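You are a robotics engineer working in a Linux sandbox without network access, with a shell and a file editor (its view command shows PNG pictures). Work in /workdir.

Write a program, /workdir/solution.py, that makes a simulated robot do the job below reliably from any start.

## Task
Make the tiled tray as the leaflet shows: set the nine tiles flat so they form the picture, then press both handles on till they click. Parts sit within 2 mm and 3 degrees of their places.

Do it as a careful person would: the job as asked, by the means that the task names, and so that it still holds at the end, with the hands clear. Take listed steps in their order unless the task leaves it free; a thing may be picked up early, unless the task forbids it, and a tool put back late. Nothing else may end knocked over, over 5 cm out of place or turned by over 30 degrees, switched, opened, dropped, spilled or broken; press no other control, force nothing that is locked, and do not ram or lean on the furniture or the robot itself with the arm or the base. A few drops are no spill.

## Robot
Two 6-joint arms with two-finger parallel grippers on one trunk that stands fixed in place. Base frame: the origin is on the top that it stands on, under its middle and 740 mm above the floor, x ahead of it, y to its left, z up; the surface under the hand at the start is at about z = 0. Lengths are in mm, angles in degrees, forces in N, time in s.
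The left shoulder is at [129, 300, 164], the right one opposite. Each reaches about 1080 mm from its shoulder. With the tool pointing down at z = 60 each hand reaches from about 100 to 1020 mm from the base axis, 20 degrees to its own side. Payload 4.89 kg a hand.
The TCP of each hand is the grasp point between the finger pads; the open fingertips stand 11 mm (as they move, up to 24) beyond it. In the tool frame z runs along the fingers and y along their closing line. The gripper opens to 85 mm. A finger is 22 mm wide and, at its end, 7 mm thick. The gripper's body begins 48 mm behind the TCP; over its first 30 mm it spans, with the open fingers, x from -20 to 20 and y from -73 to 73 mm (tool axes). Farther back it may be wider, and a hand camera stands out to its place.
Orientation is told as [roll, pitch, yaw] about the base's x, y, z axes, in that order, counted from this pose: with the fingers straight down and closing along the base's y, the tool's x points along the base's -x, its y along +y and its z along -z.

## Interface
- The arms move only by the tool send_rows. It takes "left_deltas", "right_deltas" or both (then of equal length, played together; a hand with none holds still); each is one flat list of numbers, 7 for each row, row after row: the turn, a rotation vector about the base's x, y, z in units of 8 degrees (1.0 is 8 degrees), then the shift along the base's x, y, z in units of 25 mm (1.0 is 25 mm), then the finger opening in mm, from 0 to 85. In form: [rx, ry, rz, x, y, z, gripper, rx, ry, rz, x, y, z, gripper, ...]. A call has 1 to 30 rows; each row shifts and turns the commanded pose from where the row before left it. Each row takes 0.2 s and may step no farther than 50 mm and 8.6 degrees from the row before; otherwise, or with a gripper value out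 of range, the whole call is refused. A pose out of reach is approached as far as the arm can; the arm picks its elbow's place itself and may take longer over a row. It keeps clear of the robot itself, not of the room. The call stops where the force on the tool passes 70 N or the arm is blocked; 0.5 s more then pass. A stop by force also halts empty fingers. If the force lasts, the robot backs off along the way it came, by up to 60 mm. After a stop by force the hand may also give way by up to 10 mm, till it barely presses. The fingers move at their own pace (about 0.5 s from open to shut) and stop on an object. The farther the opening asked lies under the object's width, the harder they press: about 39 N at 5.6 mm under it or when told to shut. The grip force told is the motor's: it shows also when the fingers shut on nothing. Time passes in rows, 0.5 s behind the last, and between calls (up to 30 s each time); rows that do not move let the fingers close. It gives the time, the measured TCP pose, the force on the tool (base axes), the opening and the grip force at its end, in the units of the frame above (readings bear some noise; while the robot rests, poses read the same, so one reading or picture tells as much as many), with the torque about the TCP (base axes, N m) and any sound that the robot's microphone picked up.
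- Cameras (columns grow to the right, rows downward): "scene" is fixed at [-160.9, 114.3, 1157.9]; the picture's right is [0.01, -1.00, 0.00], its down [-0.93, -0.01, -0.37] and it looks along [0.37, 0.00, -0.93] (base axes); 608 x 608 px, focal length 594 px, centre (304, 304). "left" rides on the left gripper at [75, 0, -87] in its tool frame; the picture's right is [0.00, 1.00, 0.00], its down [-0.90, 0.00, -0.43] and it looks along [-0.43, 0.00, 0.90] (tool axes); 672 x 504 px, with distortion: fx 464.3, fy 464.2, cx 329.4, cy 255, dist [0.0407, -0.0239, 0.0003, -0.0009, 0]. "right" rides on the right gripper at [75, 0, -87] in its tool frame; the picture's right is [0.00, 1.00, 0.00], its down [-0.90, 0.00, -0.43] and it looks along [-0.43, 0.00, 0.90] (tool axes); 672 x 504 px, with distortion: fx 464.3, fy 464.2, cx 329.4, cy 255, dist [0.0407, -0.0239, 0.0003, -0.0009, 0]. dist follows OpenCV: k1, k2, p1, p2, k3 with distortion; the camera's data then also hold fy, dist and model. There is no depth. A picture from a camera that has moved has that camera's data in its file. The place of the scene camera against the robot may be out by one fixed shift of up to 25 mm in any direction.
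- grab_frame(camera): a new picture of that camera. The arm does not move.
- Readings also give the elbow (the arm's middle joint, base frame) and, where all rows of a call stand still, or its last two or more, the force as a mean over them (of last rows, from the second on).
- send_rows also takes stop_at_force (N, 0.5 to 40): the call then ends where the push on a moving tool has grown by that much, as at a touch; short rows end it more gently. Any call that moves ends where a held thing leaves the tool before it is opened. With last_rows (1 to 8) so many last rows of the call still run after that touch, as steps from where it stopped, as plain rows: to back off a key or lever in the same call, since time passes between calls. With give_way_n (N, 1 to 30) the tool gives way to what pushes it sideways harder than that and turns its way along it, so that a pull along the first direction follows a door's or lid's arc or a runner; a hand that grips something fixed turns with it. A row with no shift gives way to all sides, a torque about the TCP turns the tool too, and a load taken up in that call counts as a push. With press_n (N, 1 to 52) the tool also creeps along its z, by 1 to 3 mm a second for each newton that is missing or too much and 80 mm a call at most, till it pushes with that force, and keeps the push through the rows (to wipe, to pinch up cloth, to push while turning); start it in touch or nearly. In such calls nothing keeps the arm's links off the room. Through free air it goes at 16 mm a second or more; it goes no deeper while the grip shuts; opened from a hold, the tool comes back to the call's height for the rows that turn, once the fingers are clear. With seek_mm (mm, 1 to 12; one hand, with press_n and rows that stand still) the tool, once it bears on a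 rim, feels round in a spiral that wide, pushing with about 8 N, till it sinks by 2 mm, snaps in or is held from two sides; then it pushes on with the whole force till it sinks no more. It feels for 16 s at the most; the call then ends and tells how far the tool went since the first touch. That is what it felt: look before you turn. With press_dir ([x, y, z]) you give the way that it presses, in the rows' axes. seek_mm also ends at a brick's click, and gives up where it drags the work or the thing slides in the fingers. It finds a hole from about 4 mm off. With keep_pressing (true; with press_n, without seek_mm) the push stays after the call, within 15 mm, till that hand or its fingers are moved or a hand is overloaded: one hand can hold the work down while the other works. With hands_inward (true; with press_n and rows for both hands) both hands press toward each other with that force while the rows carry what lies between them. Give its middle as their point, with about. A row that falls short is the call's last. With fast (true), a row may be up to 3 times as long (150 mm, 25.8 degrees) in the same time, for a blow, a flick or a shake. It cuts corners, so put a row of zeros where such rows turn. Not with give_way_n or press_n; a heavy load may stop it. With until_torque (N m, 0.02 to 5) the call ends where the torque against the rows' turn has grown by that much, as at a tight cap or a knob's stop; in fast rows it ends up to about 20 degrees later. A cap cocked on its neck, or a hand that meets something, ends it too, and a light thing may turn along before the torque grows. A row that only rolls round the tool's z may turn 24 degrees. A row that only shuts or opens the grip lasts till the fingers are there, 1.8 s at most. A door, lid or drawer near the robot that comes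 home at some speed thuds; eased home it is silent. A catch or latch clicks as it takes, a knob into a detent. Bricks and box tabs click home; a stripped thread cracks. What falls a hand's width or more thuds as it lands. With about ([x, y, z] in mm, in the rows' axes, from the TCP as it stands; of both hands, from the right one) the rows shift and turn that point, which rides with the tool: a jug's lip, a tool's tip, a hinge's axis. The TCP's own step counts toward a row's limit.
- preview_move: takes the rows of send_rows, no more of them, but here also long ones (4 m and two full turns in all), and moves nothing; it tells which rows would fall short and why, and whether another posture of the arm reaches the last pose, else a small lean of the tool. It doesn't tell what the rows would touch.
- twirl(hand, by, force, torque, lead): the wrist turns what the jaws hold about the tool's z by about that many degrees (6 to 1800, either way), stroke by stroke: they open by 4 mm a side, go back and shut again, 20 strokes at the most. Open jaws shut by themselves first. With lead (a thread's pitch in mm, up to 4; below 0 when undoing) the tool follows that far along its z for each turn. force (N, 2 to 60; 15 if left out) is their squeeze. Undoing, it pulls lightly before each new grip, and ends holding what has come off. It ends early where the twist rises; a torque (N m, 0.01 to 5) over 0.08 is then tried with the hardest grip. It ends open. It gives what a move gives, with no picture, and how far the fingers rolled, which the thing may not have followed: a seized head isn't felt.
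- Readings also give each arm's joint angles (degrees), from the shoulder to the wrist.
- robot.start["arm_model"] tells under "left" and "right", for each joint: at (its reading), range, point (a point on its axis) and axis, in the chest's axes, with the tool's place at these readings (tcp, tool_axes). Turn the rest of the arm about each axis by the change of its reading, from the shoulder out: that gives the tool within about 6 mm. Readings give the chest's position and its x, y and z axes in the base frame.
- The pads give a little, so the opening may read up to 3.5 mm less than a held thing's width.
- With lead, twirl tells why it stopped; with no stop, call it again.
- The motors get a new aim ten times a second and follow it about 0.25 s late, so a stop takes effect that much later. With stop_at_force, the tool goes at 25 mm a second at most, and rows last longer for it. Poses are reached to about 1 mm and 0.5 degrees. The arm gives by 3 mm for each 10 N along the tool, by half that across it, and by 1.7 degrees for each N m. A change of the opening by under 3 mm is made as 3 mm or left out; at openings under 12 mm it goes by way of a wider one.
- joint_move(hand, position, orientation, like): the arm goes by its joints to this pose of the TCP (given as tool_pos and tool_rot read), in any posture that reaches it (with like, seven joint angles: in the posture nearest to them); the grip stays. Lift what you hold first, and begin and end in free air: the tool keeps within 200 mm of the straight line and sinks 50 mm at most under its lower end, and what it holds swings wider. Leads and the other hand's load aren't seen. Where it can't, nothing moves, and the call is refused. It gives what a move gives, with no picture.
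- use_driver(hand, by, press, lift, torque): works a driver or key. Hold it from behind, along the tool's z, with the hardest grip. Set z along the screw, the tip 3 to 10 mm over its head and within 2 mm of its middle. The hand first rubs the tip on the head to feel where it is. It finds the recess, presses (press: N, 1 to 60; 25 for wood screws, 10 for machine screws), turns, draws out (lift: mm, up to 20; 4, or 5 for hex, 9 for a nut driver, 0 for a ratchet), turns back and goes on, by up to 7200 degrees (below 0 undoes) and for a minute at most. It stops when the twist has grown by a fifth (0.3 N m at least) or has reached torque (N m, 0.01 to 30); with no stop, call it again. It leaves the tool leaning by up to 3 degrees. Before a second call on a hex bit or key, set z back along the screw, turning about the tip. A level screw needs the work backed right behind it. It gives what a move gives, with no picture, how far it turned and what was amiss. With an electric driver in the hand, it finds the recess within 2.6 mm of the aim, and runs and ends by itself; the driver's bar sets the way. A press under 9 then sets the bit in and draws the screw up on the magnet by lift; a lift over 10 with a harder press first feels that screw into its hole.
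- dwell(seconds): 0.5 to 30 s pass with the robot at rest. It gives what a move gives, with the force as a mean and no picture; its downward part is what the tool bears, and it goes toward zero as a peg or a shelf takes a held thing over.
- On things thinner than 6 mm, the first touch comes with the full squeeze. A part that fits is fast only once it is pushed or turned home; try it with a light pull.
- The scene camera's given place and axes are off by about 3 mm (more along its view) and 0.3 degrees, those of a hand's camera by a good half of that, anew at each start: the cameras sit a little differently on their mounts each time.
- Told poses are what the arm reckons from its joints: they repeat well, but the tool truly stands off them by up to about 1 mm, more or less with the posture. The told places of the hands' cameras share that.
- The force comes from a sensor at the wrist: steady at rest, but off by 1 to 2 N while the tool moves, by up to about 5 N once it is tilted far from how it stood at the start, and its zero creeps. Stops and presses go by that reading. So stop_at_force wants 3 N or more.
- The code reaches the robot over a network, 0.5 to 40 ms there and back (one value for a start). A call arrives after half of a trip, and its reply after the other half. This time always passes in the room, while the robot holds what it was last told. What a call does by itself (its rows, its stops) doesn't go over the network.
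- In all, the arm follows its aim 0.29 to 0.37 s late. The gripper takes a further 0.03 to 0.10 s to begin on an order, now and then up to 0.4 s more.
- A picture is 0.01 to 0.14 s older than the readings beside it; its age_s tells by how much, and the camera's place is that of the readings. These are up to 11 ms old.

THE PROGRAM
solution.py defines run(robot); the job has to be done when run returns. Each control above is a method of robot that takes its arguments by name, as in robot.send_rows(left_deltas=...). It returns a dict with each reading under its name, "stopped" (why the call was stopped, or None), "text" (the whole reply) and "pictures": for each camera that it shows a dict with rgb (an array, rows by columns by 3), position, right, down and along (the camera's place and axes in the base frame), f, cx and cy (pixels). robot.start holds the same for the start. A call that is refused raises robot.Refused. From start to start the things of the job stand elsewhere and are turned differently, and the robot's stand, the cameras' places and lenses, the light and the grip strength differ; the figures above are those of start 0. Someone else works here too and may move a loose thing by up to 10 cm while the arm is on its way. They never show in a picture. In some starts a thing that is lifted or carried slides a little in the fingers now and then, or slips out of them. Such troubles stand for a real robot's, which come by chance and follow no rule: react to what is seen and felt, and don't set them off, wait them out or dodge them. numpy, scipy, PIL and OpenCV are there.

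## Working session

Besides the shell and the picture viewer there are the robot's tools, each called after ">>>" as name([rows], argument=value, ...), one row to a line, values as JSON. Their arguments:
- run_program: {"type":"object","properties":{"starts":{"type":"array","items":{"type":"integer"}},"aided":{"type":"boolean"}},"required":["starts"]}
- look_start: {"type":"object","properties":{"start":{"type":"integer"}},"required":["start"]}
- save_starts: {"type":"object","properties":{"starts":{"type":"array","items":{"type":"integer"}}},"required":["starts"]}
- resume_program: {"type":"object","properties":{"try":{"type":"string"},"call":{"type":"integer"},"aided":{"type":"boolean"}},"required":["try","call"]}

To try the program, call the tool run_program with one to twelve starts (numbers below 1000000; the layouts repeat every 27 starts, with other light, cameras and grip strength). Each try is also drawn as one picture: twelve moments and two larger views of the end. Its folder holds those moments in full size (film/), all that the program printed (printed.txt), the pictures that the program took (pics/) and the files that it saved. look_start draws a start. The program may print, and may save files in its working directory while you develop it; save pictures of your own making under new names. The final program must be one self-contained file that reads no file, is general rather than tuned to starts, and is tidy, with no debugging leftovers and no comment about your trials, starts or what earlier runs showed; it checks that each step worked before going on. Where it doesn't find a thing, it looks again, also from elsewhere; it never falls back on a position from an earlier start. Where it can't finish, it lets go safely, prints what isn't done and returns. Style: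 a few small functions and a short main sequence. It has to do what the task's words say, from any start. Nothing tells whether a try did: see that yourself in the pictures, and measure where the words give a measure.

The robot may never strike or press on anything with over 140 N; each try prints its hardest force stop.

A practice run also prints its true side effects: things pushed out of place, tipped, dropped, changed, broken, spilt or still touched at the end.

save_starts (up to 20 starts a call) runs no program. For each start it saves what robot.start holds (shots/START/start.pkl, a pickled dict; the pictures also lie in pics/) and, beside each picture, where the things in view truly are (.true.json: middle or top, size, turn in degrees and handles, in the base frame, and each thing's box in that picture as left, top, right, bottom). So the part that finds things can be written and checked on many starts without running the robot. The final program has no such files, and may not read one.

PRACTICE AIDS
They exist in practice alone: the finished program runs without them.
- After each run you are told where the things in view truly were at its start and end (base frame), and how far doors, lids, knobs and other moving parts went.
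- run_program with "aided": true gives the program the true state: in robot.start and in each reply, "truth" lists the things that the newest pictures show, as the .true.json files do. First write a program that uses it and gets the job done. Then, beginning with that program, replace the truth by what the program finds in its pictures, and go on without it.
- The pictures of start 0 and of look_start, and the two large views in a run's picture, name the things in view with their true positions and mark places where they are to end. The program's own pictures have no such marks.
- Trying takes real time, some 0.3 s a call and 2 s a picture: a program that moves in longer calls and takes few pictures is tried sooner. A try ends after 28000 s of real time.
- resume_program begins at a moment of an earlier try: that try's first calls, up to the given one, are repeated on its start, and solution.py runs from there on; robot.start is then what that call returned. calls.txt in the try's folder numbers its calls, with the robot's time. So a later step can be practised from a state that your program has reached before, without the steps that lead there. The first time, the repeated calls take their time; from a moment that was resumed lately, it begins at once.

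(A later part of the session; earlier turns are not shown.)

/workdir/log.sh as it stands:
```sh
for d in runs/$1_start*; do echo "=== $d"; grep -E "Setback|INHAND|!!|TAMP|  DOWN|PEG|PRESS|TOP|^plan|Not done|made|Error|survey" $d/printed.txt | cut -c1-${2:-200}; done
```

>>> run_program(starts=[12,3,1,2,4,6])

```text
start 12: the program crashed; ended at 250 s after 190 calls; force stops 0; side effects: none; picture: runs/021_start12/film.png
truly, at the start (base frame, mm): oak board middle [329.0, 193.0, 12.0], turned -93.0 degrees; sun tile middle [282.0, -14.0, 5.0], turned -151.0 degrees; flag tile middle [228.0, 418.0, 5.0], turned 26.0 degrees; swallow tile middle [444.0, 517.0, 5.0], turned 133.0 degrees; foresail tile middle [159.0, 118.0, 5.0], turned -98.0 degrees; mainsail tile middle [108.0, 29.0, 5.0], turned 167.0 degrees; lighthouse tile middle [242.0, 574.0, 5.0], turned 102.0 degrees; sardine tile middle [273.0, -324.0, 5.0], turned 134.0 degrees; hull tile middle [367.0, -148.0, 5.0], turned 81.0 degrees; wave tile middle [364.0, 382.0, 5.0], turned 36.0 degrees; tray handle middle [179.0, 506.0, 21.0], turned -76.0 degrees; tray handle middle [101.0, -83.0, 8.0], turned -8.0 degrees; felt pad box middle [642.0, -311.0, 55.0], turned -100.0 degrees; cork sheet box middle [642.0, -303.0, 20.0], turned -94.0 degrees; grout box middle [692.0, 657.0, 85.0], turned -86.0 degrees; leaflet middle [613.0, 136.0, 133.0], turned -96.0 degrees
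truly, at the end (base frame, mm): oak board middle [329.0, 193.0, 12.0], turned -93.0 degrees; sun tile middle [386.0, 244.0, 19.0], turned -93.0 degrees; flag tile middle [431.0, 660.0, 5.0], turned -175.0 degrees; swallow tile middle [381.0, 136.0, 19.0], turned -93.0 degrees; foresail tile middle [159.0, 118.0, 5.0], turned -98.0 degrees; mainsail tile middle [108.0, 29.0, 5.0], turned 167.0 degrees; lighthouse tile middle [242.0, 574.0, 5.0], turned 102.0 degrees; sardine tile middle [273.0, -324.0, 5.0], turned 134.0 degrees; hull tile middle [367.0, -148.0, 5.0], turned 81.0 degrees; wave tile middle [364.0, 382.0, 5.0], turned 36.0 degrees; tray handle middle [179.0, 506.0, 21.0], turned -76.0 degrees; tray handle middle [101.0, -83.0, 8.0], turned -8.0 degrees; grout box middle [692.0, 657.0, 85.0], turned -86.0 degrees
 swallow True [ 0.14  0.07  3.94  0.   -0.1 ]
  TAMP swallow True [0.04 0.17 0.04 0.   0.  ]
    fit swallow look 21 [ 0.54 -0.64  0.    0.12  0.    0.  ] 0.98
  SEAT [ 0.54 -0.64  0.    0.12  0.    0.  ]
plan flag: none previews 88 looks 21 t 214.5 cpu 57
plan flag: left pick [241.01 425.14  23.19  26.23  45.  ] put [ 415.36  658.55   23.19 -174.34   45.  ] previews 95 looks 21 t 214.5 cpu 58
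    fit flag look 22 [ 0.67 -0.65  0.   -0.15  0.    0.  ] 0.98
  picked flag gap 49.9 dz [-0.39  0.    0.41]
Setback: the left arm stopped on its way: None
Traceback (most recent call last):
  File "solution.py", line 1367, in run
    advance(bench, name)
    ~~~~~~~^^^^^^^^^^^^^
  File "solution.py", line 1352, in advance
    set_tile(bench, name)
    ~~~~~~~~^^^^^^^^^^^^^
  File "solution.py", line 1198, in set_tile
    return bring_tile_out(bench, name)
  File "solution.py", line 1166, in bring_tile_out
    if not set_down(bench, name, tile_grips(LEANS), frame(z=TILE_HEIGHT), (0, 45, -45, 135, -135)):
           ~~~~~~~~^^^^^^^^^^^^^^^^^^^^^^^^^^^^^^^^^^^^^^^^^^^^^^^^^^^^^^^^^^^^^^^^^^^^^^^^^^^^^^^
  File "solution.py", line 1109, in set_down
    let_go(bench, arm, 30)
    ~~~~~~^^^^^^^^^^^^^^^^
  File "solution.py", line 1075, in let_go
    arm.withdraw(rise)
    ~~~~~~~~~~~~^^^^^^
  File "solution.py", line 702, in withdraw
    self.follow(way_back(self.pose, distance), step=15)
    ~~~~~~~~~~~^^^^^^^^^^^^^^^^^^^^^^^^^^^^^^^^^^^^^^^^
  File "solution.py", line 691, in follow
    raise Setback(f"the {self.name} arm stopped on its way: {self.readings['stopped']}")
<run_path>.Setback: the left arm stopped on its way: None

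During handling of the above exception, another exception occurred:

Traceback (most recent call last):
  File "solution.py", line 1372, in run
    back_off(bench, arm)
    ~~~~~~~~^^^^^^^^^^^^
  File "solution.py", line 1340, in back_off
    arm.withdraw(LOOK_BACK)
    ~~~~~~~~~~~~^^^^^^^^^^^
  File "solution.py", line 702, in withdraw
    self.follow(way_back(self.pose, distance), step=15)
    ~~~~~~~~~~~^^^^^^^^^^^^^^^^^^^^^^^^^^^^^^^^^^^^^^^^
  File "solution.py", line 691, in follow
    raise Setback(f"the {self.name} arm stopped on its way: {self.readings['stopped']}")
<run_path>.Setback: the left arm stopped on its way: None

start 3: the program ran to its end; ended at 796 s after 595 calls; force stops 0; side effects: none; picture: runs/021_start3/film.png
truly, at the start (base frame, mm): oak board middle [345.0, -124.0, 12.0], turned -91.0 degrees; sun tile middle [416.0, -298.0, 5.0], turned -35.0 degrees; flag tile middle [223.0, 82.0, 5.0], turned 25.0 degrees; foresail tile middle [178.0, -223.0, 5.0], turned 85.0 degrees; mainsail tile middle [325.0, 268.0, 5.0], turned 146.0 degrees; lighthouse tile middle [426.0, 97.0, 5.0], turned 9.0 degrees; hull tile middle [394.0, -426.0, 5.0], turned -134.0 degrees; wave tile middle [327.0, 168.0, 5.0], turned -100.0 degrees; tray handle middle [88.0, 228.0, 8.0], turned 29.0 degrees; tray handle middle [216.0, -490.0, 8.0], turned -102.0 degrees; leaflet middle [597.0, -218.0, 133.0], turned -88.0 degrees; grout box middle [692.0, 357.0, 85.0], turned -86.0 degrees
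truly, at the end (base frame, mm): oak board middle [345.0, -125.0, 12.0], turned -91.0 degrees; sun tile middle [400.0, -71.0, 19.0], turned -91.0 degrees; flag tile middle [398.0, -126.0, 19.0], turned -91.0 degrees; swallow tile middle [398.0, -179.0, 19.0], turned -91.0 degrees; foresail tile middle [346.0, -70.0, 19.0], turned -91.0 degrees; mainsail tile middle [345.0, -125.0, 19.0], turned -91.0 degrees; lighthouse tile middle [344.0, -179.0, 19.0], turned -91.0 degrees; sardine tile middle [291.0, -70.0, 19.0], turned -91.0 degrees; hull tile middle [291.0, -123.0, 19.0], turned -91.0 degrees; wave tile middle [289.0, -178.0, 19.0], turned -91.0 degrees; tray handle middle [346.0, -18.0, 35.0], turned 89.0 degrees; tray handle middle [343.0, -232.0, 35.0], turned -91.0 degrees
.  ] 0.97
    fit hull look 66 [-0.15  0.25  0.   -0.58  0.    0.  ] 0.96
plan second handle: right pick [ 105.56  190.4    28.6  -150.66  -24.  ] put [115.81 164.36  20.1   43.36  70.  ] previews 222 looks 66 t 691.9 cpu 80
    fit second handle look 67 [ 0.79  0.09  1.27  0.03 -0.44 -0.  ] 0.96
  picked second handle gap 18.1 dz [0.   0.31 0.18]
  board by right [ 344.12 -123.98    0.    -90.7     0.      0.  ] look 68
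    fit sun look 68 [-0.34  0.1   0.   -0.1   0.    0.  ] 0.97
    fit swallow look 68 [-0.36  0.63  0.    0.06  0.    0.  ] 0.97
    fit flag look 68 [ 0.23 -0.35  0.    0.07  0.    0.  ] 0.98
    fit foresail look 68 [-0.42  0.54  0.    0.    0.    0.  ] 0.97
    fit lighthouse look 68 [0.23 0.46 0.   0.04 0.   0.  ] 0.97
    fit mainsail look 68 [0.27 0.5  0.   0.1  0.   0.  ] 0.96
    fit sardine look 68 [ 0.43 -0.06  0.   -0.05  0.    0.  ] 0.96
    fit wave look 68 [ 0.41 -0.28  0.   -0.03  0.    0.  ] 0.97
    fit hull look 68 [-0.17  0.23  0.   -0.55  0.    0.  ] 0.96
plan second handle: right pick [130.   120.    45.46 133.36   0.  ] put [345.43 -16.99  59.46 179.3    0.  ] previews 227 looks 68 t 724.5 cpu 82
    fit second handle look 69 [-2.26  8.47  0.   -7.02  0.    0.  ] 0.96
  picked second handle gap 14.0 dz [-0.3   0.    0.74]
  aim board [-0.25  0.39 -0.28] held [ -0.3   0.   46.2  -0.    0.  180. ]
  TOP 9.800000000000175 [ 3.15 -0.26  9.8  -0.22  0.  ]
  DOWN [ 0.85 -0.06  9.9  -0.22  0.  ]
  PEG [0. 0. 0. 0. 0.] [-0.95 -0.76  6.1   0.18  0.1 ]
  DOWN [ 1.75 -0.26 10.1  -0.32  0.  ]
  PEG [1.7 0.  0.  0.  0. ] [ 0.85 -0.26  9.8   0.08  0.3 ]
  DOWN [0.25 0.94 9.9  0.08 0.1 ]
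  PEG [0.85 1.47 0.   0.   0.  ] [-0.65  0.04  4.5  -0.42 -0.4 ]
   !! t 779.1 right [347.2 -16.1  80.4 179.1   0.1] gap 0.0 ['heard: snap']
  PRESS 15 [0.85 0.65 0.6  0.08 0.1 ] snap
  board by right [ 344.04 -123.88    0.    -90.81    0.      0.  ] look 71
    fit sun look 71 [-0.34  0.17  0.   -0.08  0.    0.  ] 0.97
    fit swallow look 71 [-0.29  0.7   0.    0.06  0.    0.  ] 0.97
    fit flag look 71 [ 0.25 -0.29  0.    0.04  0.    0.  ] 0.97
    fit foresail look 71 [-0.44  0.55  0.   -0.02  0.    0.  ] 0.97
    fit lighthouse look 71 [0.33 0.51 0.   0.04 0.   0.  ] 0.97
    fit mainsail look 71 [0.32 0.53 0.   0.11 0.   0.  ] 0.97
    fit sardine look 71 [ 0.37 -0.09  0.   -0.04  0.    0.  ] 0.96
    fit wave look 71 [ 0.49 -0.3   0.   -0.02  0.    0.  ] 0.97
    fit hull look 71 [-0.16  0.2   0.   -0.58  0.    0.  ] 0.96
The tray is made.

start 1: the program crashed; ended at 592 s after 405 calls; force stops 0; side effects: none; picture: runs/021_start1/film.png
truly, at the start (base frame, mm): oak board middle [320.0, 50.0, 12.0], turned 175.0 degrees; sun tile middle [123.0, 19.0, 5.0], turned -110.0 degrees; flag tile middle [333.0, 535.0, 5.0], turned 89.0 degrees; swallow tile middle [381.0, 260.0, 5.0], turned -29.0 degrees; foresail tile middle [80.0, -235.0, 5.0], turned 103.0 degrees; mainsail tile middle [443.0, 362.0, 5.0], turned 178.0 degrees; lighthouse tile middle [156.0, 299.0, 5.0], turned -17.0 degrees; sardine tile middle [309.0, -117.0, 5.0], turned -67.0 degrees; hull tile middle [125.0, -90.0, 5.0], turned -72.0 degrees; wave tile middle [321.0, 355.0, 5.0], turned 149.0 degrees; tray handle middle [495.0, 455.0, 8.0], turned -106.0 degrees; tray handle middle [275.0, -352.0, 8.0], turned -171.0 degrees; leaflet middle [630.0, 80.0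, 133.0], turned -88.0 degrees; grout box middle [692.0, 557.0, 85.0], turned -86.0 degrees
truly, at the end (base frame, mm): oak board middle [320.0, 50.0, 12.0], turned 175.0 degrees; sun tile middle [270.0, 108.0, 19.0], turned -5.0 degrees; flag tile middle [324.0, 105.0, 19.0], turned -5.0 degrees; swallow tile middle [378.0, 101.0, 19.0], turned -5.0 degrees; foresail tile middle [266.0, 55.0, 19.0], turned -5.0 degrees; lighthouse tile middle [375.0, 46.0, 19.0], turned -5.0 degrees; sardine tile middle [262.0, 1.0, 19.0], turned -5.0 degrees; hull tile middle [316.0, -4.0, 19.0], turned -5.0 degrees; wave tile middle [371.0, -8.0, 19.0], turned -5.0 degrees; tray handle middle [495.0, 455.0, 8.0], turned -106.0 degrees; tray handle middle [224.0, -161.0, 21.0], turned -55.0 degrees; leaflet middle [630.0, 80.0, 133.0], turned -88.0 degrees
   0.  ] 0.96
    fit hull look 56 [-0.54 -0.28  0.   -0.1   0.    0.  ] 0.95
plan first handle: left pick [ 178.62 -166.07   28.6    28.54  -24.  ] put [ 266.51 -147.45   20.1   -61.25   70.  ] previews 136 looks 56 t 559.3 cpu 71
    fit first handle look 57 [ 0.38 -0.04 -0.62  0.01 -0.14 -0.  ] 0.97
  picked first handle gap 18.0 dz [0.   0.83 0.41]
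   !! t 583.9 left [ 266.8  -147.8    45.5   -61.05   69.6 ] gap 17.6 ['the right upper arm leant on something, up to 5 N']
Setback: the left arm stopped on its way: None
Traceback (most recent call last):
  File "solution.py", line 1367, in run
    advance(bench, name)
    ~~~~~~~^^^^^^^^^^^^^
  File "solution.py", line 1354, in advance
    (press_on if rest_of(bench.loose[name]) == "standing" else stand_up)(bench, name)
    ~~~~~~~~~~~~~~~~~~~~~~~~~~~~~~~~~~~~~~~~~~~~~~~~~~~~~~~~~~~~~~~~~~~~^^^^^^^^^^^^^
  File "solution.py", line 1250, in stand_up
    if not set_down(bench, name, post_grips(), RESTS["standing"], (0, 25, -25, 50, -50, 75, -75)):
           ~~~~~~~~^^^^^^^^^^^^^^^^^^^^^^^^^^^^^^^^^^^^^^^^^^^^^^^^^^^^^^^^^^^^^^^^^^^^^^^^^^^^^^
  File "solution.py", line 1109, in set_down
    let_go(bench, arm, 30)
    ~~~~~~^^^^^^^^^^^^^^^^
  File "solution.py", line 1075, in let_go
    arm.withdraw(rise)
    ~~~~~~~~~~~~^^^^^^
  File "solution.py", line 702, in withdraw
    self.follow(way_back(self.pose, distance), step=15)
    ~~~~~~~~~~~^^^^^^^^^^^^^^^^^^^^^^^^^^^^^^^^^^^^^^^^
  File "solution.py", line 691, in follow
    raise Setback(f"the {self.name} arm stopped on its way: {self.readings['stopped']}")
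<run_path>.Setback: the left arm stopped on its way: None

During handling of the above exception, another exception occurred:

Traceback (most recent call last):
  File "solution.py", line 1372, in run
    back_off(bench, arm)
    ~~~~~~~~^^^^^^^^^^^^
  File "solution.py", line 1340, in back_off
    arm.withdraw(LOOK_BACK)
    ~~~~~~~~~~~~^^^^^^^^^^^
  File "solution.py", line 702, in withdraw
    self.follow(way_back(self.pose, distance), step=15)
    ~~~~~~~~~~~^^^^^^^^^^^^^^^^^^^^^^^^^^^^^^^^^^^^^^^^
  File "solution.py", line 691, in follow
    raise Setback(f"the {self.name} arm stopped on its way: {self.readings['stopped']}")
<run_path>.Setback: the left arm stopped on its way: None

start 2: the program crashed; ended at 531 s after 335 calls; force stops 0; side effects: none; picture: runs/021_start2/film.png
truly, at the start (base frame, mm): oak board middle [172.0, -192.0, 12.0], turned -92.0 degrees; sun tile middle [320.0, -226.0, 5.0], turned 175.0 degrees; flag tile middle [401.0, 37.0, 5.0], turned -173.0 degrees; swallow tile middle [285.0, 74.0, 5.0], turned -21.0 degrees; foresail tile middle [237.0, -398.0, 5.0], turned 64.0 degrees; mainsail tile middle [402.0, 129.0, 5.0], turned -159.0 degrees; lighthouse tile middle [395.0, 267.0, 5.0], turned -165.0 degrees; sardine tile middle [447.0, -213.0, 5.0], turned 92.0 degrees; hull tile middle [319.0, -42.0, 5.0], turned 77.0 degrees; wave tile middle [304.0, 210.0, 5.0], turned -148.0 degrees; tray handle middle [94.0, 149.0, 8.0], turned -17.0 degrees; tray handle middle [371.0, -335.0, 8.0], turned 102.0 degrees; leaflet middle [616.0, -71.0, 133.0], turned -81.0 degrees; grout box middle [692.0, 357.0, 85.0], turned -86.0 degrees
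truly, at the end (base frame, mm): oak board middle [172.0, -192.0, 12.0], turned -92.0 degrees; foresail tile middle [174.0, -137.0, 19.0], turned -92.0 degrees; mainsail tile middle [172.0, -192.0, 19.0], turned -90.0 degrees; sardine tile middle [120.0, -136.0, 19.0], turned -92.0 degrees; tray handle middle [94.0, 149.0, 8.0], turned -17.0 degrees; tray handle middle [424.0, -216.0, 21.0], turned -118.0 degrees; leaflet middle [616.0, -71.0, 133.0], turned -81.0 degrees
0.95
    fit sardine look 56 [-0.22  0.56  0.   -0.03  0.    0.  ] 0.95
    fit wave look 56 [ 0.2  -0.45  0.    0.03  0.    0.  ] 0.96
    fit hull look 56 [-0.02 -0.3   0.    0.35  0.    0.  ] 0.95
plan first handle: left pick [ 329.63 -343.74   28.6   -78.28  -24.  ] put [ 383.92 -203.19   20.1  -124.02   70.  ] previews 84 looks 56 t 505.6 cpu 66
    fit first handle look 57 [-0.64 -0.   -0.05 -0.03  0.39 -0.  ] 0.97
  picked first handle gap 17.9 dz [ 0.   -0.21 -0.13]
Setback: the left arm stopped on its way: None
Traceback (most recent call last):
  File "solution.py", line 1367, in run
    advance(bench, name)
    ~~~~~~~^^^^^^^^^^^^^
  File "solution.py", line 1354, in advance
    (press_on if rest_of(bench.loose[name]) == "standing" else stand_up)(bench, name)
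    ~~~~~~~~~~~~~~~~~~~~~~~~~~~~~~~~~~~~~~~~~~~~~~~~~~~~~~~~~~~~~~~~~~~~^^^^^^^^^^^^^
  File "solution.py", line 1250, in stand_up
    if not set_down(bench, name, post_grips(), RESTS["standing"], (0, 25, -25, 50, -50, 75, -75)):
           ~~~~~~~~^^^^^^^^^^^^^^^^^^^^^^^^^^^^^^^^^^^^^^^^^^^^^^^^^^^^^^^^^^^^^^^^^^^^^^^^^^^^^^
  File "solution.py", line 1109, in set_down
    let_go(bench, arm, 30)
    ~~~~~~^^^^^^^^^^^^^^^^
  File "solution.py", line 1075, in let_go
    arm.withdraw(rise)
    ~~~~~~~~~~~~^^^^^^
  File "solution.py", line 702, in withdraw
    self.follow(way_back(self.pose, distance), step=15)
    ~~~~~~~~~~~^^^^^^^^^^^^^^^^^^^^^^^^^^^^^^^^^^^^^^^^
  File "solution.py", line 691, in follow
    raise Setback(f"the {self.name} arm stopped on its way: {self.readings['stopped']}")
<run_path>.Setback: the left arm stopped on its way: None

During handling of the above exception, another exception occurred:

Traceback (most recent call last):
  File "solution.py", line 1372, in run
    back_off(bench, arm)
    ~~~~~~~~^^^^^^^^^^^^
  File "solution.py", line 1340, in back_off
    arm.withdraw(LOOK_BACK)
    ~~~~~~~~~~~~^^^^^^^^^^^
  File "solution.py", line 702, in withdraw
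    self.follow(way_back(self.pose, distance), step=15)
    ~~~~~~~~~~~^^^^^^^^^^^^^^^^^^^^^^^^^^^^^^^^^^^^^^^^
  File "solution.py", line 691, in follow
    raise Setback(f"the {self.name} arm stopped on its way: {self.readings['stopped']}")
<run_path>.Setback: the left arm stopped on its way: None

start 4: the program ran to its end; ended at 712 s after 485 calls; force stops 0; side effects: none; picture: runs/021_start4/film.png
truly, at the start (base frame, mm): oak board middle [252.0, -97.0, 12.0], turned -13.0 degrees; swallow tile middle [550.0, 154.0, 5.0], turned 59.0 degrees; foresail tile middle [255.0, -378.0, 5.0], turned 62.0 degrees; mainsail tile middle [241.0, 181.0, 5.0], turned 105.0 degrees; lighthouse tile middle [325.0, 232.0, 5.0], turned -102.0 degrees; sardine tile middle [220.0, -274.0, 5.0], turned -160.0 degrees; hull tile middle [371.0, -324.0, 5.0], turned -139.0 degrees; wave tile middle [194.0, 96.0, 5.0], turned 32.0 degrees; tray handle middle [429.0, 327.0, 8.0], turned -129.0 degrees; tray handle middle [282.0, -480.0, 8.0], turned 128.0 degrees; leaflet middle [618.0, -157.0, 133.0], turned -86.0 degrees; grout box middle [692.0, 407.0, 85.0], turned -86.0 degrees
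truly, at the end (base frame, mm): oak board middle [252.0, -97.0, 12.0], turned -13.0 degrees; sun tile middle [211.0, -33.0, 19.0], turned -13.0 degrees; flag tile middle [264.0, -44.0, 19.0], turned -13.0 degrees; swallow tile middle [317.0, -56.0, 19.0], turned -13.0 degrees; foresail tile middle [200.0, -85.0, 19.0], turned -13.0 degrees; mainsail tile middle [252.0, -97.0, 19.0], turned -13.0 degrees; lighthouse tile middle [306.0, -109.0, 19.0], turned -12.0 degrees; sardine tile middle [188.0, -139.0, 19.0], turned -12.0 degrees; hull tile middle [240.0, -150.0, 19.0], turned -13.0 degrees; wave tile middle [294.0, -162.0, 19.0], turned -13.0 degrees; tray handle middle [148.0, -74.0, 35.0], turned 168.0 degrees; tray handle middle [357.0, -121.0, 35.0], turned 167.0 degrees
mainsail look 62 [-0.06 -0.44  0.   -0.04  0.    0.  ] 0.96
    fit sardine look 62 [ 0.08 -0.58  0.    0.29  0.    0.  ] 0.96
    fit wave look 62 [ 0.6   0.24  0.   -0.06  0.    0.  ] 0.96
    fit hull look 62 [-0.38 -0.49  0.   -0.07  0.    0.  ] 0.96
plan second handle: left pick [457.28 298.14  28.6   51.31 -24.  ] put [365.91 268.26  20.1  -72.66  70.  ] previews 140 looks 62 t 622.7 cpu 71
    fit second handle look 63 [ 1.23 -0.33 -4.7  -0.04  0.59 -0.  ] 0.97
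  picked second handle gap 18.0 dz [ 0.   -0.76 -0.73]
  board by left [252.51 -97.2    0.   -12.39   0.     0.  ] look 64
    fit sun look 64 [ 0.15 -0.35  0.   -0.77  0.    0.  ] 0.97
    fit swallow look 64 [-0.01  0.45  0.   -0.04  0.    0.  ] 0.96
    fit flag look 64 [-0.36  0.07  0.    0.1   0.    0.  ] 0.97
    fit foresail look 64 [ 0.56  0.19  0.   -0.2   0.    0.  ] 0.96
    fit lighthouse look 64 [0.47 0.38 0.   0.24 0.   0.  ] 0.96
    fit mainsail look 64 [-0.14 -0.43  0.   -0.03  0.    0.  ] 0.96
    fit sardine look 64 [ 0.06 -0.54  0.    0.25  0.    0.  ] 0.96
    fit wave look 64 [ 0.49  0.26  0.   -0.07  0.    0.  ] 0.96
    fit hull look 64 [-0.47 -0.46  0.   -0.08  0.    0.  ] 0.96
plan second handle: left pick [400.   300.    45.46  17.34   0.  ] put [ 148.    -74.24   59.46 -102.39    0.  ] previews 145 looks 64 t 653.4 cpu 73
    fit second handle look 65 [-0.33 -0.42  0.    0.81  0.    0.  ] 0.98
  picked second handle gap 14.1 dz [0.59 0.   0.04]
  aim board [-0.13  0.95  0.14] held [  0.59   0.    45.5    0.     0.   180.  ]
  TOP 10.300000000000125 [ 1.05  3.57 10.3  -0.05  0.2 ]
  PEG [0. 0. 0. 0. 0.] [-0.05 -0.63  1.4  -0.05  0.2 ]
  PRESS 15 [-0.12 -0.56  1.1   0.45 -0.2 ] 
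   !! t 696.1 left [ 148.3  -74.    79.8 -101.8   -0.1] gap 0.0 ['heard: snap']
  PRESS 25 [ 0.28 -0.46  0.    0.45 -0.1 ] snap
  board by left [252.67 -97.07   0.   -12.29   0.     0.  ] look 67
    fit sun look 67 [ 0.19 -0.39  0.   -0.78  0.    0.  ] 0.97
    fit swallow look 67 [ 0.06  0.4   0.   -0.04  0.    0.  ] 0.96
    fit flag look 67 [-0.3   0.03  0.    0.04  0.    0.  ] 0.97
    fit foresail look 67 [ 0.62  0.1   0.   -0.1   0.    0.  ] 0.96
    fit lighthouse look 67 [0.54 0.31 0.   0.23 0.   0.  ] 0.96
    fit mainsail look 67 [-0.06 -0.51  0.   -0.06  0.    0.  ] 0.96
    fit sardine look 67 [ 0.12 -0.6   0.    0.26  0.    0.  ] 0.96
    fit wave look 67 [ 0.55  0.22  0.   -0.08  0.    0.  ] 0.96
    fit hull look 67 [-0.4  -0.51  0.   -0.08  0.    0.  ] 0.96
The tray is made.

start 6: the program ran to its end; ended at 722 s after 453 calls; force stops 0; side effects: none; picture: runs/021_start6/film.png
truly, at the start (base frame, mm): oak board middle [297.0, -32.0, 12.0], turned -90.0 degrees; swallow tile middle [430.0, 150.0, 5.0], turned -179.0 degrees; lighthouse tile middle [437.0, 26.0, 5.0], turned 8.0 degrees; sardine tile middle [394.0, -340.0, 5.0], turned 105.0 degrees; hull tile middle [295.0, -211.0, 5.0], turned -105.0 degrees; wave tile middle [452.0, 271.0, 5.0], turned 15.0 degrees; tray handle middle [327.0, 234.0, 8.0], turned 30.0 degrees; tray handle middle [376.0, -480.0, 8.0], turned 11.0 degrees; grout box middle [692.0, 457.0, 85.0], turned -86.0 degrees; leaflet middle [601.0, -108.0, 133.0], turned -93.0 degrees; felt pad box middle [642.0, -511.0, 55.0], turned -100.0 degrees; cork sheet box middle [642.0, -503.0, 20.0], turned -94.0 degrees
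truly, at the end (base frame, mm): oak board middle [297.0, -33.0, 12.0], turned -90.0 degrees; sun tile middle [352.0, 21.0, 19.0], turned -90.0 degrees; flag tile middle [351.0, -32.0, 19.0], turned -90.0 degrees; swallow tile middle [352.0, -87.0, 19.0], turned -90.0 degrees; foresail tile middle [297.0, 22.0, 19.0], turned -90.0 degrees; mainsail tile middle [298.0, -33.0, 19.0], turned -90.0 degrees; lighthouse tile middle [297.0, -86.0, 19.0], turned -90.0 degrees; sardine tile middle [242.0, 21.0, 19.0], turned -90.0 degrees; hull tile middle [243.0, -33.0, 19.0], turned -90.0 degrees; wave tile middle [243.0, -87.0, 19.0], turned -90.0 degrees; tray handle middle [297.0, 74.0, 35.0], turned 90.0 degrees; tray handle middle [297.0, -140.0, 35.0], turned 90.0 degrees
.96
    fit lighthouse look 56 [-0.15  0.43  0.    0.29  0.    0.  ] 0.96
    fit mainsail look 56 [0.58 0.47 0.   0.1  0.   0.  ] 0.96
    fit sardine look 56 [ 0.22 -0.45  0.    0.08  0.    0.  ] 0.96
    fit wave look 56 [ 0.64  0.39  0.   -0.09  0.    0.  ] 0.96
    fit hull look 56 [0.67 0.2  0.   0.07 0.   0.  ] 0.95
plan second handle: left pick [ 349.81  197.59   28.6  -149.54  -24.  ] put [303.06 256.06  20.1   34.18  70.  ] previews 122 looks 56 t 632.7 cpu 73
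    fit second handle look 57 [ 1.6  -0.2  -2.81  0.03 -0.36 -0.  ] 0.95
  picked second handle gap 17.9 dz [ 0.    0.09 -0.05]
  board by left [297.18 -32.62   0.   -89.78   0.     0.  ] look 58
    fit sun look 58 [0.56 0.45 0.   0.15 0.   0.  ] 0.97
    fit swallow look 58 [ 0.19  0.38  0.   -0.26  0.    0.  ] 0.96
    fit flag look 58 [-0.35 -0.45  0.   -0.15  0.    0.  ] 0.97
    fit foresail look 58 [-0.4  -0.1   0.   -0.23  0.    0.  ] 0.96
    fit lighthouse look 58 [-0.2   0.39  0.    0.28  0.    0.  ] 0.96
    fit mainsail look 58 [0.54 0.43 0.   0.08 0.   0.  ] 0.96
    fit sardine look 58 [ 0.21 -0.44  0.    0.05  0.    0.  ] 0.95
    fit wave look 58 [ 0.57  0.38  0.   -0.1   0.    0.  ] 0.96
    fit hull look 58 [0.65 0.21 0.   0.06 0.   0.  ] 0.95
plan second handle: left pick [310.   210.    45.46 -55.82   0.  ] put [296.77  74.38  59.46   0.22   0.  ] previews 127 looks 58 t 665.7 cpu 75
    fit second handle look 59 [ 0.32 -0.29  0.    0.01  0.    0.  ] 0.98
  picked second handle gap 13.4 dz [-0.44 -0.   -0.76]
  aim board [-0.    1.23  0.18] held [ -0.44  -0.    44.7  180.     0.   180.  ]
  TOP 10.100000000000136 [-3.44  0.72 10.1  -0.29 -0.3 ]
  PEG [0. 0. 0. 0. 0.] [-0.54 -0.08  1.3   0.01 -0.1 ]
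   !! t 704.3 left [298.3  73.7  79.9   0.4   0.2] gap 0.0 ['heard: snap']
  PRESS 15 [ 0.63 -0.68  0.1   0.01  0.2 ] snap
  board by left [297.29 -32.38   0.   -89.79   0.     0.  ] look 61
    fit sun look 61 [0.62 0.42 0.   0.16 0.   0.  ] 0.97
    fit swallow look 61 [ 0.22  0.33  0.   -0.25  0.    0.  ] 0.96
    fit flag look 61 [-0.29 -0.48  0.   -0.18  0.    0.  ] 0.97
    fit foresail look 61 [-0.33 -0.12  0.   -0.2   0.    0.  ] 0.96
    fit lighthouse look 61 [-0.17  0.38  0.    0.29  0.    0.  ] 0.96
    fit mainsail look 61 [0.61 0.43 0.   0.11 0.   0.  ] 0.96
    fit sardine look 61 [ 0.28 -0.44  0.    0.05  0.    0.  ] 0.96
    fit wave look 61 [ 0.61  0.39  0.   -0.1   0.    0.  ] 0.96
    fit hull look 61 [0.71 0.22 0.   0.1  0.   0.  ] 0.95
The tray is made.
```

```bash
cd /workdir; sh log.sh 021 230 | grep -vE "^plan.*pick|TAMP.*True \[ *-?[0-9.]+ +-?[0-9.]+ +-?0\.|PRESS|snap" | cut -c1-230
```

```text
=== runs/021_start1
survey: looks 8 board [321.  49.   0.  -6.   0.   0.] missing []
  INHAND [(array([-0.2 , -0.78,  1.15, -0.04,  0.39, -0.12]), 0.96)]
  DOWN True [-0.48 -0.44  3.7   0.03  0.2 ] [ 0.  -0.6  1. ]
  INHAND [(array([ 0.4 ,  0.44,  0.15, -0.26, -0.77,  0.  ]), 0.944)]
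  DOWN True [-0.03  0.44  2.4   0.18 -0.  ] [ 0.1 -0.7  0.5]
  INHAND [(array([-0.23,  0.27,  1.15,  0.05,  0.85,  0.43]), 0.971)]
  DOWN True [ 0.46  1.18  3.39 -0.25  0.1 ] [0.2 0.4 0.8]
  INHAND [(array([ 0.14, -1.19, -0.35, -0.12,  0.22,  0.75]), 0.95)]
  DOWN True [-0.16 -0.07  3.5   0.17  0.  ] [ 0.9 -0.1  0.8]
  INHAND [(array([0.03, 0.23, 1.34, 0.67, 0.04, 0.85]), 0.946)]
  DOWN True [-0.4  -0.34  8.5   0.02 -0.2 ] [ 0.1  1.2 -0.3]
  INHAND [(array([-0.38, -0.51,  0.3 , -0.03, -0.47,  0.37]), 0.967)]
  DOWN True [ 0.18 -0.28  9.6  -0.03 -0.2 ] [ 0.1 -0.8 -0.3]
  INHAND [(array([-0.47, -0.14,  0.56, -0.05, -0.8 ,  0.43]), 0.966)]
  DOWN True [ 0.34  0.74  7.3  -0.31  0.3 ] [-0.1 -0.5  0.5]
  INHAND [(array([ 0.39,  0.52,  1.12, -0.12,  0.32,  0.33]), 0.961)]
  DOWN True [ 0.39  0.1   2.7   0.16 -0.1 ] [ 0.4 -1.2  0.5]
  INHAND [(array([-0.76,  0.17,  1.54,  0.1 ,  0.66,  1.26]), 0.972)]
  DOWN True [-0.27 -0.11  8.9   0.14 -0.  ] [-1.3  0.   4.2]
plan first handle: none previews 99 looks 51 t 474.6 cpu 64
   !! t 538.3 right [ 198.7  -194.     47.8    51.77   51.8 ] gap 9.9 ['stopped in row 22 (right hand): the held thing left the tool; the commanded pose is now the measured one']
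Setback: the right arm stopped on its way: stopped in row 22 (right hand): the held thing left the tool; the commanded pose is now the measured one
survey: looks 55 board [320.11  50.3    0.    -4.58   0.     0.  ] missing []
   !! t 583.9 left [ 266.8  -147.8    45.5   -61.05   69.6 ] gap 17.6 ['the right upper arm leant on something, up to 5 N']
Setback: the left arm stopped on its way: None
    raise Setback(f"the {self.name} arm stopped on its way: {self.readings['stopped']}")
<run_path>.Setback: the left arm stopped on its way: None
    raise Setback(f"the {self.name} arm stopped on its way: {self.readings['stopped']}")
<run_path>.Setback: the left arm stopped on its way: None
=== runs/021_start12
survey: looks 8 board [329. 193.   0. -93.   0.   0.] missing []
  INHAND [(array([ 0.11, -0.64,  1.9 , -0.1 ,  0.22, -0.47]), 0.964)]
  DOWN True [-0.15 -0.58  5.04 -0.24 -0.2 ] [-0.1 -0.1  0.8]
  INHAND [(array([-0.13,  0.22,  1.34,  0.  , -0.89,  0.39]), 0.944)]
  DOWN True [ 0.43  0.12  4.1  -0.13  0.  ] [ 0.2 -0.2  0.8]
  TAMP swallow True [-0.56 -0.13  3.74 -0.1   0.1 ]
  TAMP swallow True [ 0.14  0.07  3.94  0.   -0.1 ]
plan flag: none previews 88 looks 21 t 214.5 cpu 57
Setback: the left arm stopped on its way: None
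    raise Setback(f"the {self.name} arm stopped on its way: {self.readings['stopped']}")
<run_path>.Setback: the left arm stopped on its way: None
    raise Setback(f"the {self.name} arm stopped on its way: {self.readings['stopped']}")
<run_path>.Setback: the left arm stopped on its way: None
=== runs/021_start2
survey: looks 8 board [ 173. -191.    0.  -93.    0.    0.] missing []
  INHAND [(array([-0.  , -0.41,  1.63,  0.19, -0.11, -0.14]), 0.971)]
  DOWN True [-0.39  0.2   4.01 -0.14 -0.3 ] [-0.8 -0.2  0.5]
  INHAND [(array([-0.03,  0.18,  0.56,  0.22, -0.55, -0.26]), 0.929)]
  DOWN True [ 0.23 -0.23  3.9   0.12 -0.1 ] [ 0.  -0.7  1.2]
  INHAND [(array([-0.02, -0.04,  0.58,  0.15, -0.99,  0.41]), 0.96)]
  DOWN True [ 0.31  0.52  4.   -0.2  -0.1 ] [-1.4  0.   1.1]
  INHAND [(array([-0.18, -1.57, -0.58,  0.17,  0.7 ,  0.38]), 0.933)]
  DOWN True [-0.49  0.38  3.   -0.38 -0.2 ] [-0.4  0.2  1.1]
  INHAND [(array([-0.06, -0.36,  1.01,  0.27, -0.5 ,  0.37]), 0.944)]
  DOWN True [-0.02 -0.17  4.4   0.22  0.3 ] [-0.3 -0.4  0.7]
  INHAND [(array([ 0.23, -0.15,  0.8 ,  0.32, -0.47,  0.4 ]), 0.963)]
  DOWN True [-0.61  0.45  9.2   0.21 -0.1 ] [-1.1 -0.3  0.9]
Setback: the sardine isn't where it was
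survey: looks 42 board [ 172.67 -191.99    0.    -91.48    0.      0.  ] missing []
  INHAND [(array([-0.14,  0.36,  0.88, -0.21,  0.16, -0.18]), 0.945)]
  DOWN True [-0.08  0.05  2.6   0.12  0.  ] [-0.3  0.4  0.8]
  INHAND [(array([ 0.02,  0.13,  0.68, -0.08, -0.03,  0.07]), 0.976)]
  DOWN True [ 0.29 -0.52  3.6   0.15  0.2 ] [ 0.1 -0.3  1. ]
  INHAND [(array([ 0.01,  1.19,  1.91, -0.32,  0.1 ,  0.23]), 0.952)]
  DOWN True [ 0.03 -0.23 11.16 -0.44 -0.1 ] [ 0.  -0.1  0.3]
Setback: there is no way to the hull
survey: looks 53 board [ 172.55 -191.74    0.    -91.32    0.      0.  ] missing []
Setback: the left arm stopped on its way: None
    raise Setback(f"the {self.name} arm stopped on its way: {self.readings['stopped']}")
<run_path>.Setback: the left arm stopped on its way: None
    raise Setback(f"the {self.name} arm stopped on its way: {self.readings['stopped']}")
<run_path>.Setback: the left arm stopped on its way: None
=== runs/021_start3
survey: looks 8 board [ 345. -127.    0.  -90.    0.    0.] missing []
  INHAND [(array([ 0.24, -0.05, -1.27,  0.22,  0.11, -0.56]), 0.965)]
  DOWN True [-0.05  0.27  1.61  0.1  -0.1 ] [-0.1  0.1  0.7]
  INHAND [(array([-0.57, -0.06,  0.29,  0.17, -0.02, -0.09]), 0.926)]
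  DOWN True [ 0.43 -0.21  3.2   0.07  0.  ] [-0.4 -0.2  1. ]
  INHAND [(array([-0.43, -0.2 , -3.57,  0.29,  0.82, -0.09]), 0.966)]
  DOWN True [-0.6  -0.48  0.69  0.27  0.1 ] [-0.2  0.   0.9]
  INHAND [(array([ 0.37, -0.93, -5.91,  0.16,  0.21, -0.24]), 0.93)]
  DOWN True [ 0.52  0.    3.9  -0.01 -0.2 ] [-1.  -0.4  0.9]
  INHAND [(array([ 0.5 ,  0.32,  0.74,  0.09,  0.46, -0.29]), 0.942)]
  DOWN True [-0.03 -0.45  3.5  -0.08 -0.1 ] [ 0.  -0.4  0.6]
  INHAND [(array([-0.49, -0.59, -6.63, -0.03, -0.57,  0.32]), 0.97)]
  DOWN True [ 0.7   0.48  2.53 -0.05  0.4 ] [-0.2 -0.1  0.9]
Setback: the left arm stopped on its way: None
survey: looks 42 board [ 343.38 -124.3     0.    -90.89    0.      0.  ] missing []
plan sardine: none previews 141 looks 43 t 397.4 cpu 59
  INHAND [(array([-0.58, -0.58, -4.22, -0.08, -1.08,  0.37]), 0.963)]
  DOWN True [ 0.27 -0.12  4.29 -0.03  0.2 ] [ 0.1 -0.4  1.2]
   !! t 468.2 left [314.6 -86.7  58.   -3.2  -0.1] gap 42.1 ['stopped in row 8 (left hand): the held thing left the tool; the commanded pose is now the measured one']
Setback: the left arm stopped on its way: stopped in row 8 (left hand): the held thing left the tool; the commanded pose is now the measured one
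survey: looks 49 board [ 343.65 -123.91    0.    -91.05    0.      0.  ] missing []
plan wave: none previews 156 looks 50 t 477.3 cpu 64
  INHAND [(array([-0.4 , -0.3 ,  0.07,  0.01, -0.2 ,  0.07]), 0.971)]
  DOWN True [-0.25 -0.35  3.8  -0.12  0.  ] [-0.3  0.2  1.2]
  INHAND [(array([ 0.15,  0.69,  0.01, -0.28, -0.29,  1.14]), 0.952)]
  DOWN True [ 0.27  1.35  9.2   0.01 -0.3 ] [-0.1 -0.3  0.7]
plan first handle: none previews 173 looks 59 t 592.5 cpu 70
plan first handle: none previews 173 looks 59 t 592.5 cpu 70
Setback: no arm can take the first handle
survey: looks 60 board [ 343.7  -123.96    0.    -90.79    0.      0.  ] missing []
  TOP 9.800000000000146 [-3.19  0.04  9.8   0.35  0.2 ]
  PEG [0. 0. 0. 0. 0.] [-0.09  0.04  1.2  -0.15 -0.2 ]
  TOP 9.800000000000175 [ 3.15 -0.26  9.8  -0.22  0.  ]
  DOWN [ 0.85 -0.06  9.9  -0.22  0.  ]
  PEG [0. 0. 0. 0. 0.] [-0.95 -0.76  6.1   0.18  0.1 ]
  DOWN [ 1.75 -0.26 10.1  -0.32  0.  ]
  PEG [1.7 0.  0.  0.  0. ] [ 0.85 -0.26  9.8   0.08  0.3 ]
  DOWN [0.25 0.94 9.9  0.08 0.1 ]
  PEG [0.85 1.47 0.   0.   0.  ] [-0.65  0.04  4.5  -0.42 -0.4 ]
The tray is made.
=== runs/021_start4
survey: looks 8 board [257. -99.   0. -12.   0.   0.] missing []
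plan sun: none previews 40 looks 8 t 80.8 cpu 39
  INHAND [(array([-0.09,  0.44,  1.32,  0.56, -0.4 ,  0.07]), 0.946)]
  DOWN True [ 0.11 -0.13  3.2  -0.28  0.  ] [-0.3 -1.2  0.9]
  INHAND [(array([-0.19,  0.47, -4.52,  0.51, -0.45,  0.13]), 0.942)]
  DOWN True [-0.34  0.12  4.24  0.13  0.  ] [ 0.3 -1.3  1. ]
  INHAND [(array([-0.26, -0.15,  0.94,  0.07,  1.13,  0.07]), 0.967)]
  DOWN True [ 0.56 -0.1   2.9  -0.07  0.3 ] [ 0.4 -0.9  1.4]
  INHAND [(array([-0.47, -1.87, -1.11,  0.09,  0.03,  1.07]), 0.923)]
  DOWN True [ 0.47 -0.34  3.4   0.01  0.1 ] [-0.1  0.2  1.5]
  INHAND [(array([ 0.17, -0.13,  1.38,  0.16, -0.2 ,  0.29]), 0.927)]
  DOWN True [0.35 0.21 4.82 0.14 0.1 ] [-0.7 -0.6  1.7]
Setback: the mainsail isn't where it was
survey: looks 32 board [252.56 -97.02   0.   -12.33   0.     0.  ] missing []
  INHAND [(array([-0.2 , -0.01, -2.91,  0.04,  1.31, -0.2 ]), 0.97)]
  DOWN True [-0.39 -0.19  4.69  0.24  0.1 ] [ 0.2 -0.7  1. ]
   !! t 428.6 left [ 210.1 -231.5   53.8  -22.    -0.3] gap 42.3 ['stopped in row 8 (left hand): the held thing left the tool; the commanded pose is now the measured one']
Setback: the left arm stopped on its way: stopped in row 8 (left hand): the held thing left the tool; the commanded pose is now the measured one
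survey: looks 46 board [252.34 -97.13   0.   -12.3    0.     0.  ] missing []
  INHAND [(array([ 0.02, -0.15,  0.81, -0.14, -0.87,  0.23]), 0.964)]
  DOWN True [ 0.28  0.38  3.4   0.17 -0.3 ] [-0.3 -0.1  1.5]
  INHAND [(array([-0.08,  0.16,  0.95, -0.06,  0.18,  0.22]), 0.954)]
  DOWN True [ 0.22 -0.26  3.7  -0.2  -0.1 ] [-0.3  0.2  0.5]
  INHAND [(array([ 0.17,  1.44, -6.27, -0.23, -0.58,  1.99]), 0.95)]
  DOWN True [-0.3  -0.13  5.64 -0.12 -0.2 ] [ 0.  -0.6  0.4]
  TOP 9.90000000000012 [ 0.5  -3.49  9.9   0.1  -0.1 ]
  DOWN [-0.2   0.01  8.6   0.1  -0.3 ]
  PEG [0. 0. 0. 0. 0.] [ 0.1   0.41  1.3   0.   -0.1 ]
  TOP 10.300000000000125 [ 1.05  3.57 10.3  -0.05  0.2 ]
  PEG [0. 0. 0. 0. 0.] [-0.05 -0.63  1.4  -0.05  0.2 ]
The tray is made.
=== runs/021_start6
survey: looks 8 board [301. -35.   0. -90.   0.   0.] missing []
plan sun: none previews 40 looks 8 t 82.5 cpu 44
  INHAND [(array([ 0.65, -0.14,  1.34, -0.08, -0.58,  0.36]), 0.959)]
  DOWN True [ 0.64 -0.43  3.7  -0.01 -0.3 ] [0.1 0.4 0.1]
  INHAND [(array([-0.46, -0.  ,  0.55,  0.34,  0.18,  0.33]), 0.937)]
  DOWN True [-0.16  0.65  3.6  -0.09 -0.  ] [0.1 0.1 0.5]
  INHAND [(array([0.03, 0.01, 0.77, 0.33, 1.08, 0.2 ]), 0.971)]
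  DOWN True [-0.07 -0.23  3.2   0.14 -0.1 ] [-0.4 -0.5  0.5]
  INHAND [(array([-0.11,  0.36,  0.06, -0.13,  0.26,  0.35]), 0.956)]
  DOWN True [-0.03  0.56  3.3   0.19 -0.1 ] [-0.2  0.3  0.8]
  INHAND [(array([ 0.09, -0.13,  1.08,  0.13,  0.06,  0.96]), 0.951)]
  DOWN True [ 0.15  0.71  4.96 -0.11 -0.1 ] [0.  1.2 0.3]
  INHAND [(array([-0.11,  0.6 , -0.1 , -0.35, -0.15,  1.16]), 0.949)]
  DOWN True [-0.71  0.09  8.9   0.04 -0.1 ] [-0.3  0.2  0.1]
  INHAND [(array([-0.09,  0.13,  1.18,  0.11,  0.05, -0.46]), 0.948)]
  DOWN True [ 0.13 -0.35  5.01  0.2  -0.1 ] [-0.5 -0.1  0.8]
  INHAND [(array([ 0.13,  0.16,  0.79, -0.22,  0.18, -0.08]), 0.965)]
  DOWN True [-0.05 -0.04  3.   -0.02  0.1 ] [-1.  -0.2  0.2]
  INHAND [(array([-0.17,  0.56, -0.12, -0.25, -0.42,  1.08]), 0.96)]
  DOWN True [-0.49  0.29  9.6  -0.09 -0.  ] [ 0.1 -0.4 -0.8]
  TAMP hull True [-0.16  0.67  4.04  0.22  0.  ]
  TOP 10.20000000000011 [ 4.13 -0.27 10.2  -0.44 -0.1 ]
  PEG [0. 0. 0. 0. 0.] [ 0.33 -0.17  1.4  -0.04 -0.2 ]
  TOP 10.100000000000136 [-3.44  0.72 10.1  -0.29 -0.3 ]
  PEG [0. 0. 0. 0. 0.] [-0.54 -0.08  1.3   0.01 -0.1 ]
The tray is made.
```

```bash
cd /workdir && for s in 12 1 2; do tail -8 runs/021_start$s/calls.txt; done; ls runs/021_start2/film; python3 - <<'E'
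import cv2,numpy as np
ims=[cv2.imread(f'/workdir/runs/021_start{s}/film.png')[600:] for s in (12,1,2)]
cv2.imwrite('/workdir/pics/a.png',np.vstack(ims))
E
```

```text
183 235.6 s send_rows
184 235.7 s preview_move
185 241.0 s send_rows
186 244.5 s send_rows
187 246.0 s send_rows
188 247.3 s send_rows
189 248.8 s send_rows
190 249.9 s send_rows
398 578.3 s send_rows
399 578.3 s preview_move
400 583.9 s send_rows
401 587.3 s send_rows
402 588.7 s send_rows
403 590.1 s send_rows
404 591.6 s send_rows
405 592.4 s send_rows
328 518.8 s send_rows
329 518.8 s preview_move
330 523.1 s send_rows
331 526.4 s send_rows
332 527.8 s send_rows
333 528.9 s send_rows
334 530.3 s send_rows
335 531.2 s send_rows
00_0s.png
01_35s.png
02_65s.png
03_94s.png
04_119s.png
05_152s.png
06_181s.png
07_230s.png
08_288s.png
09_364s.png
10_449s.png
11_531s.png
```

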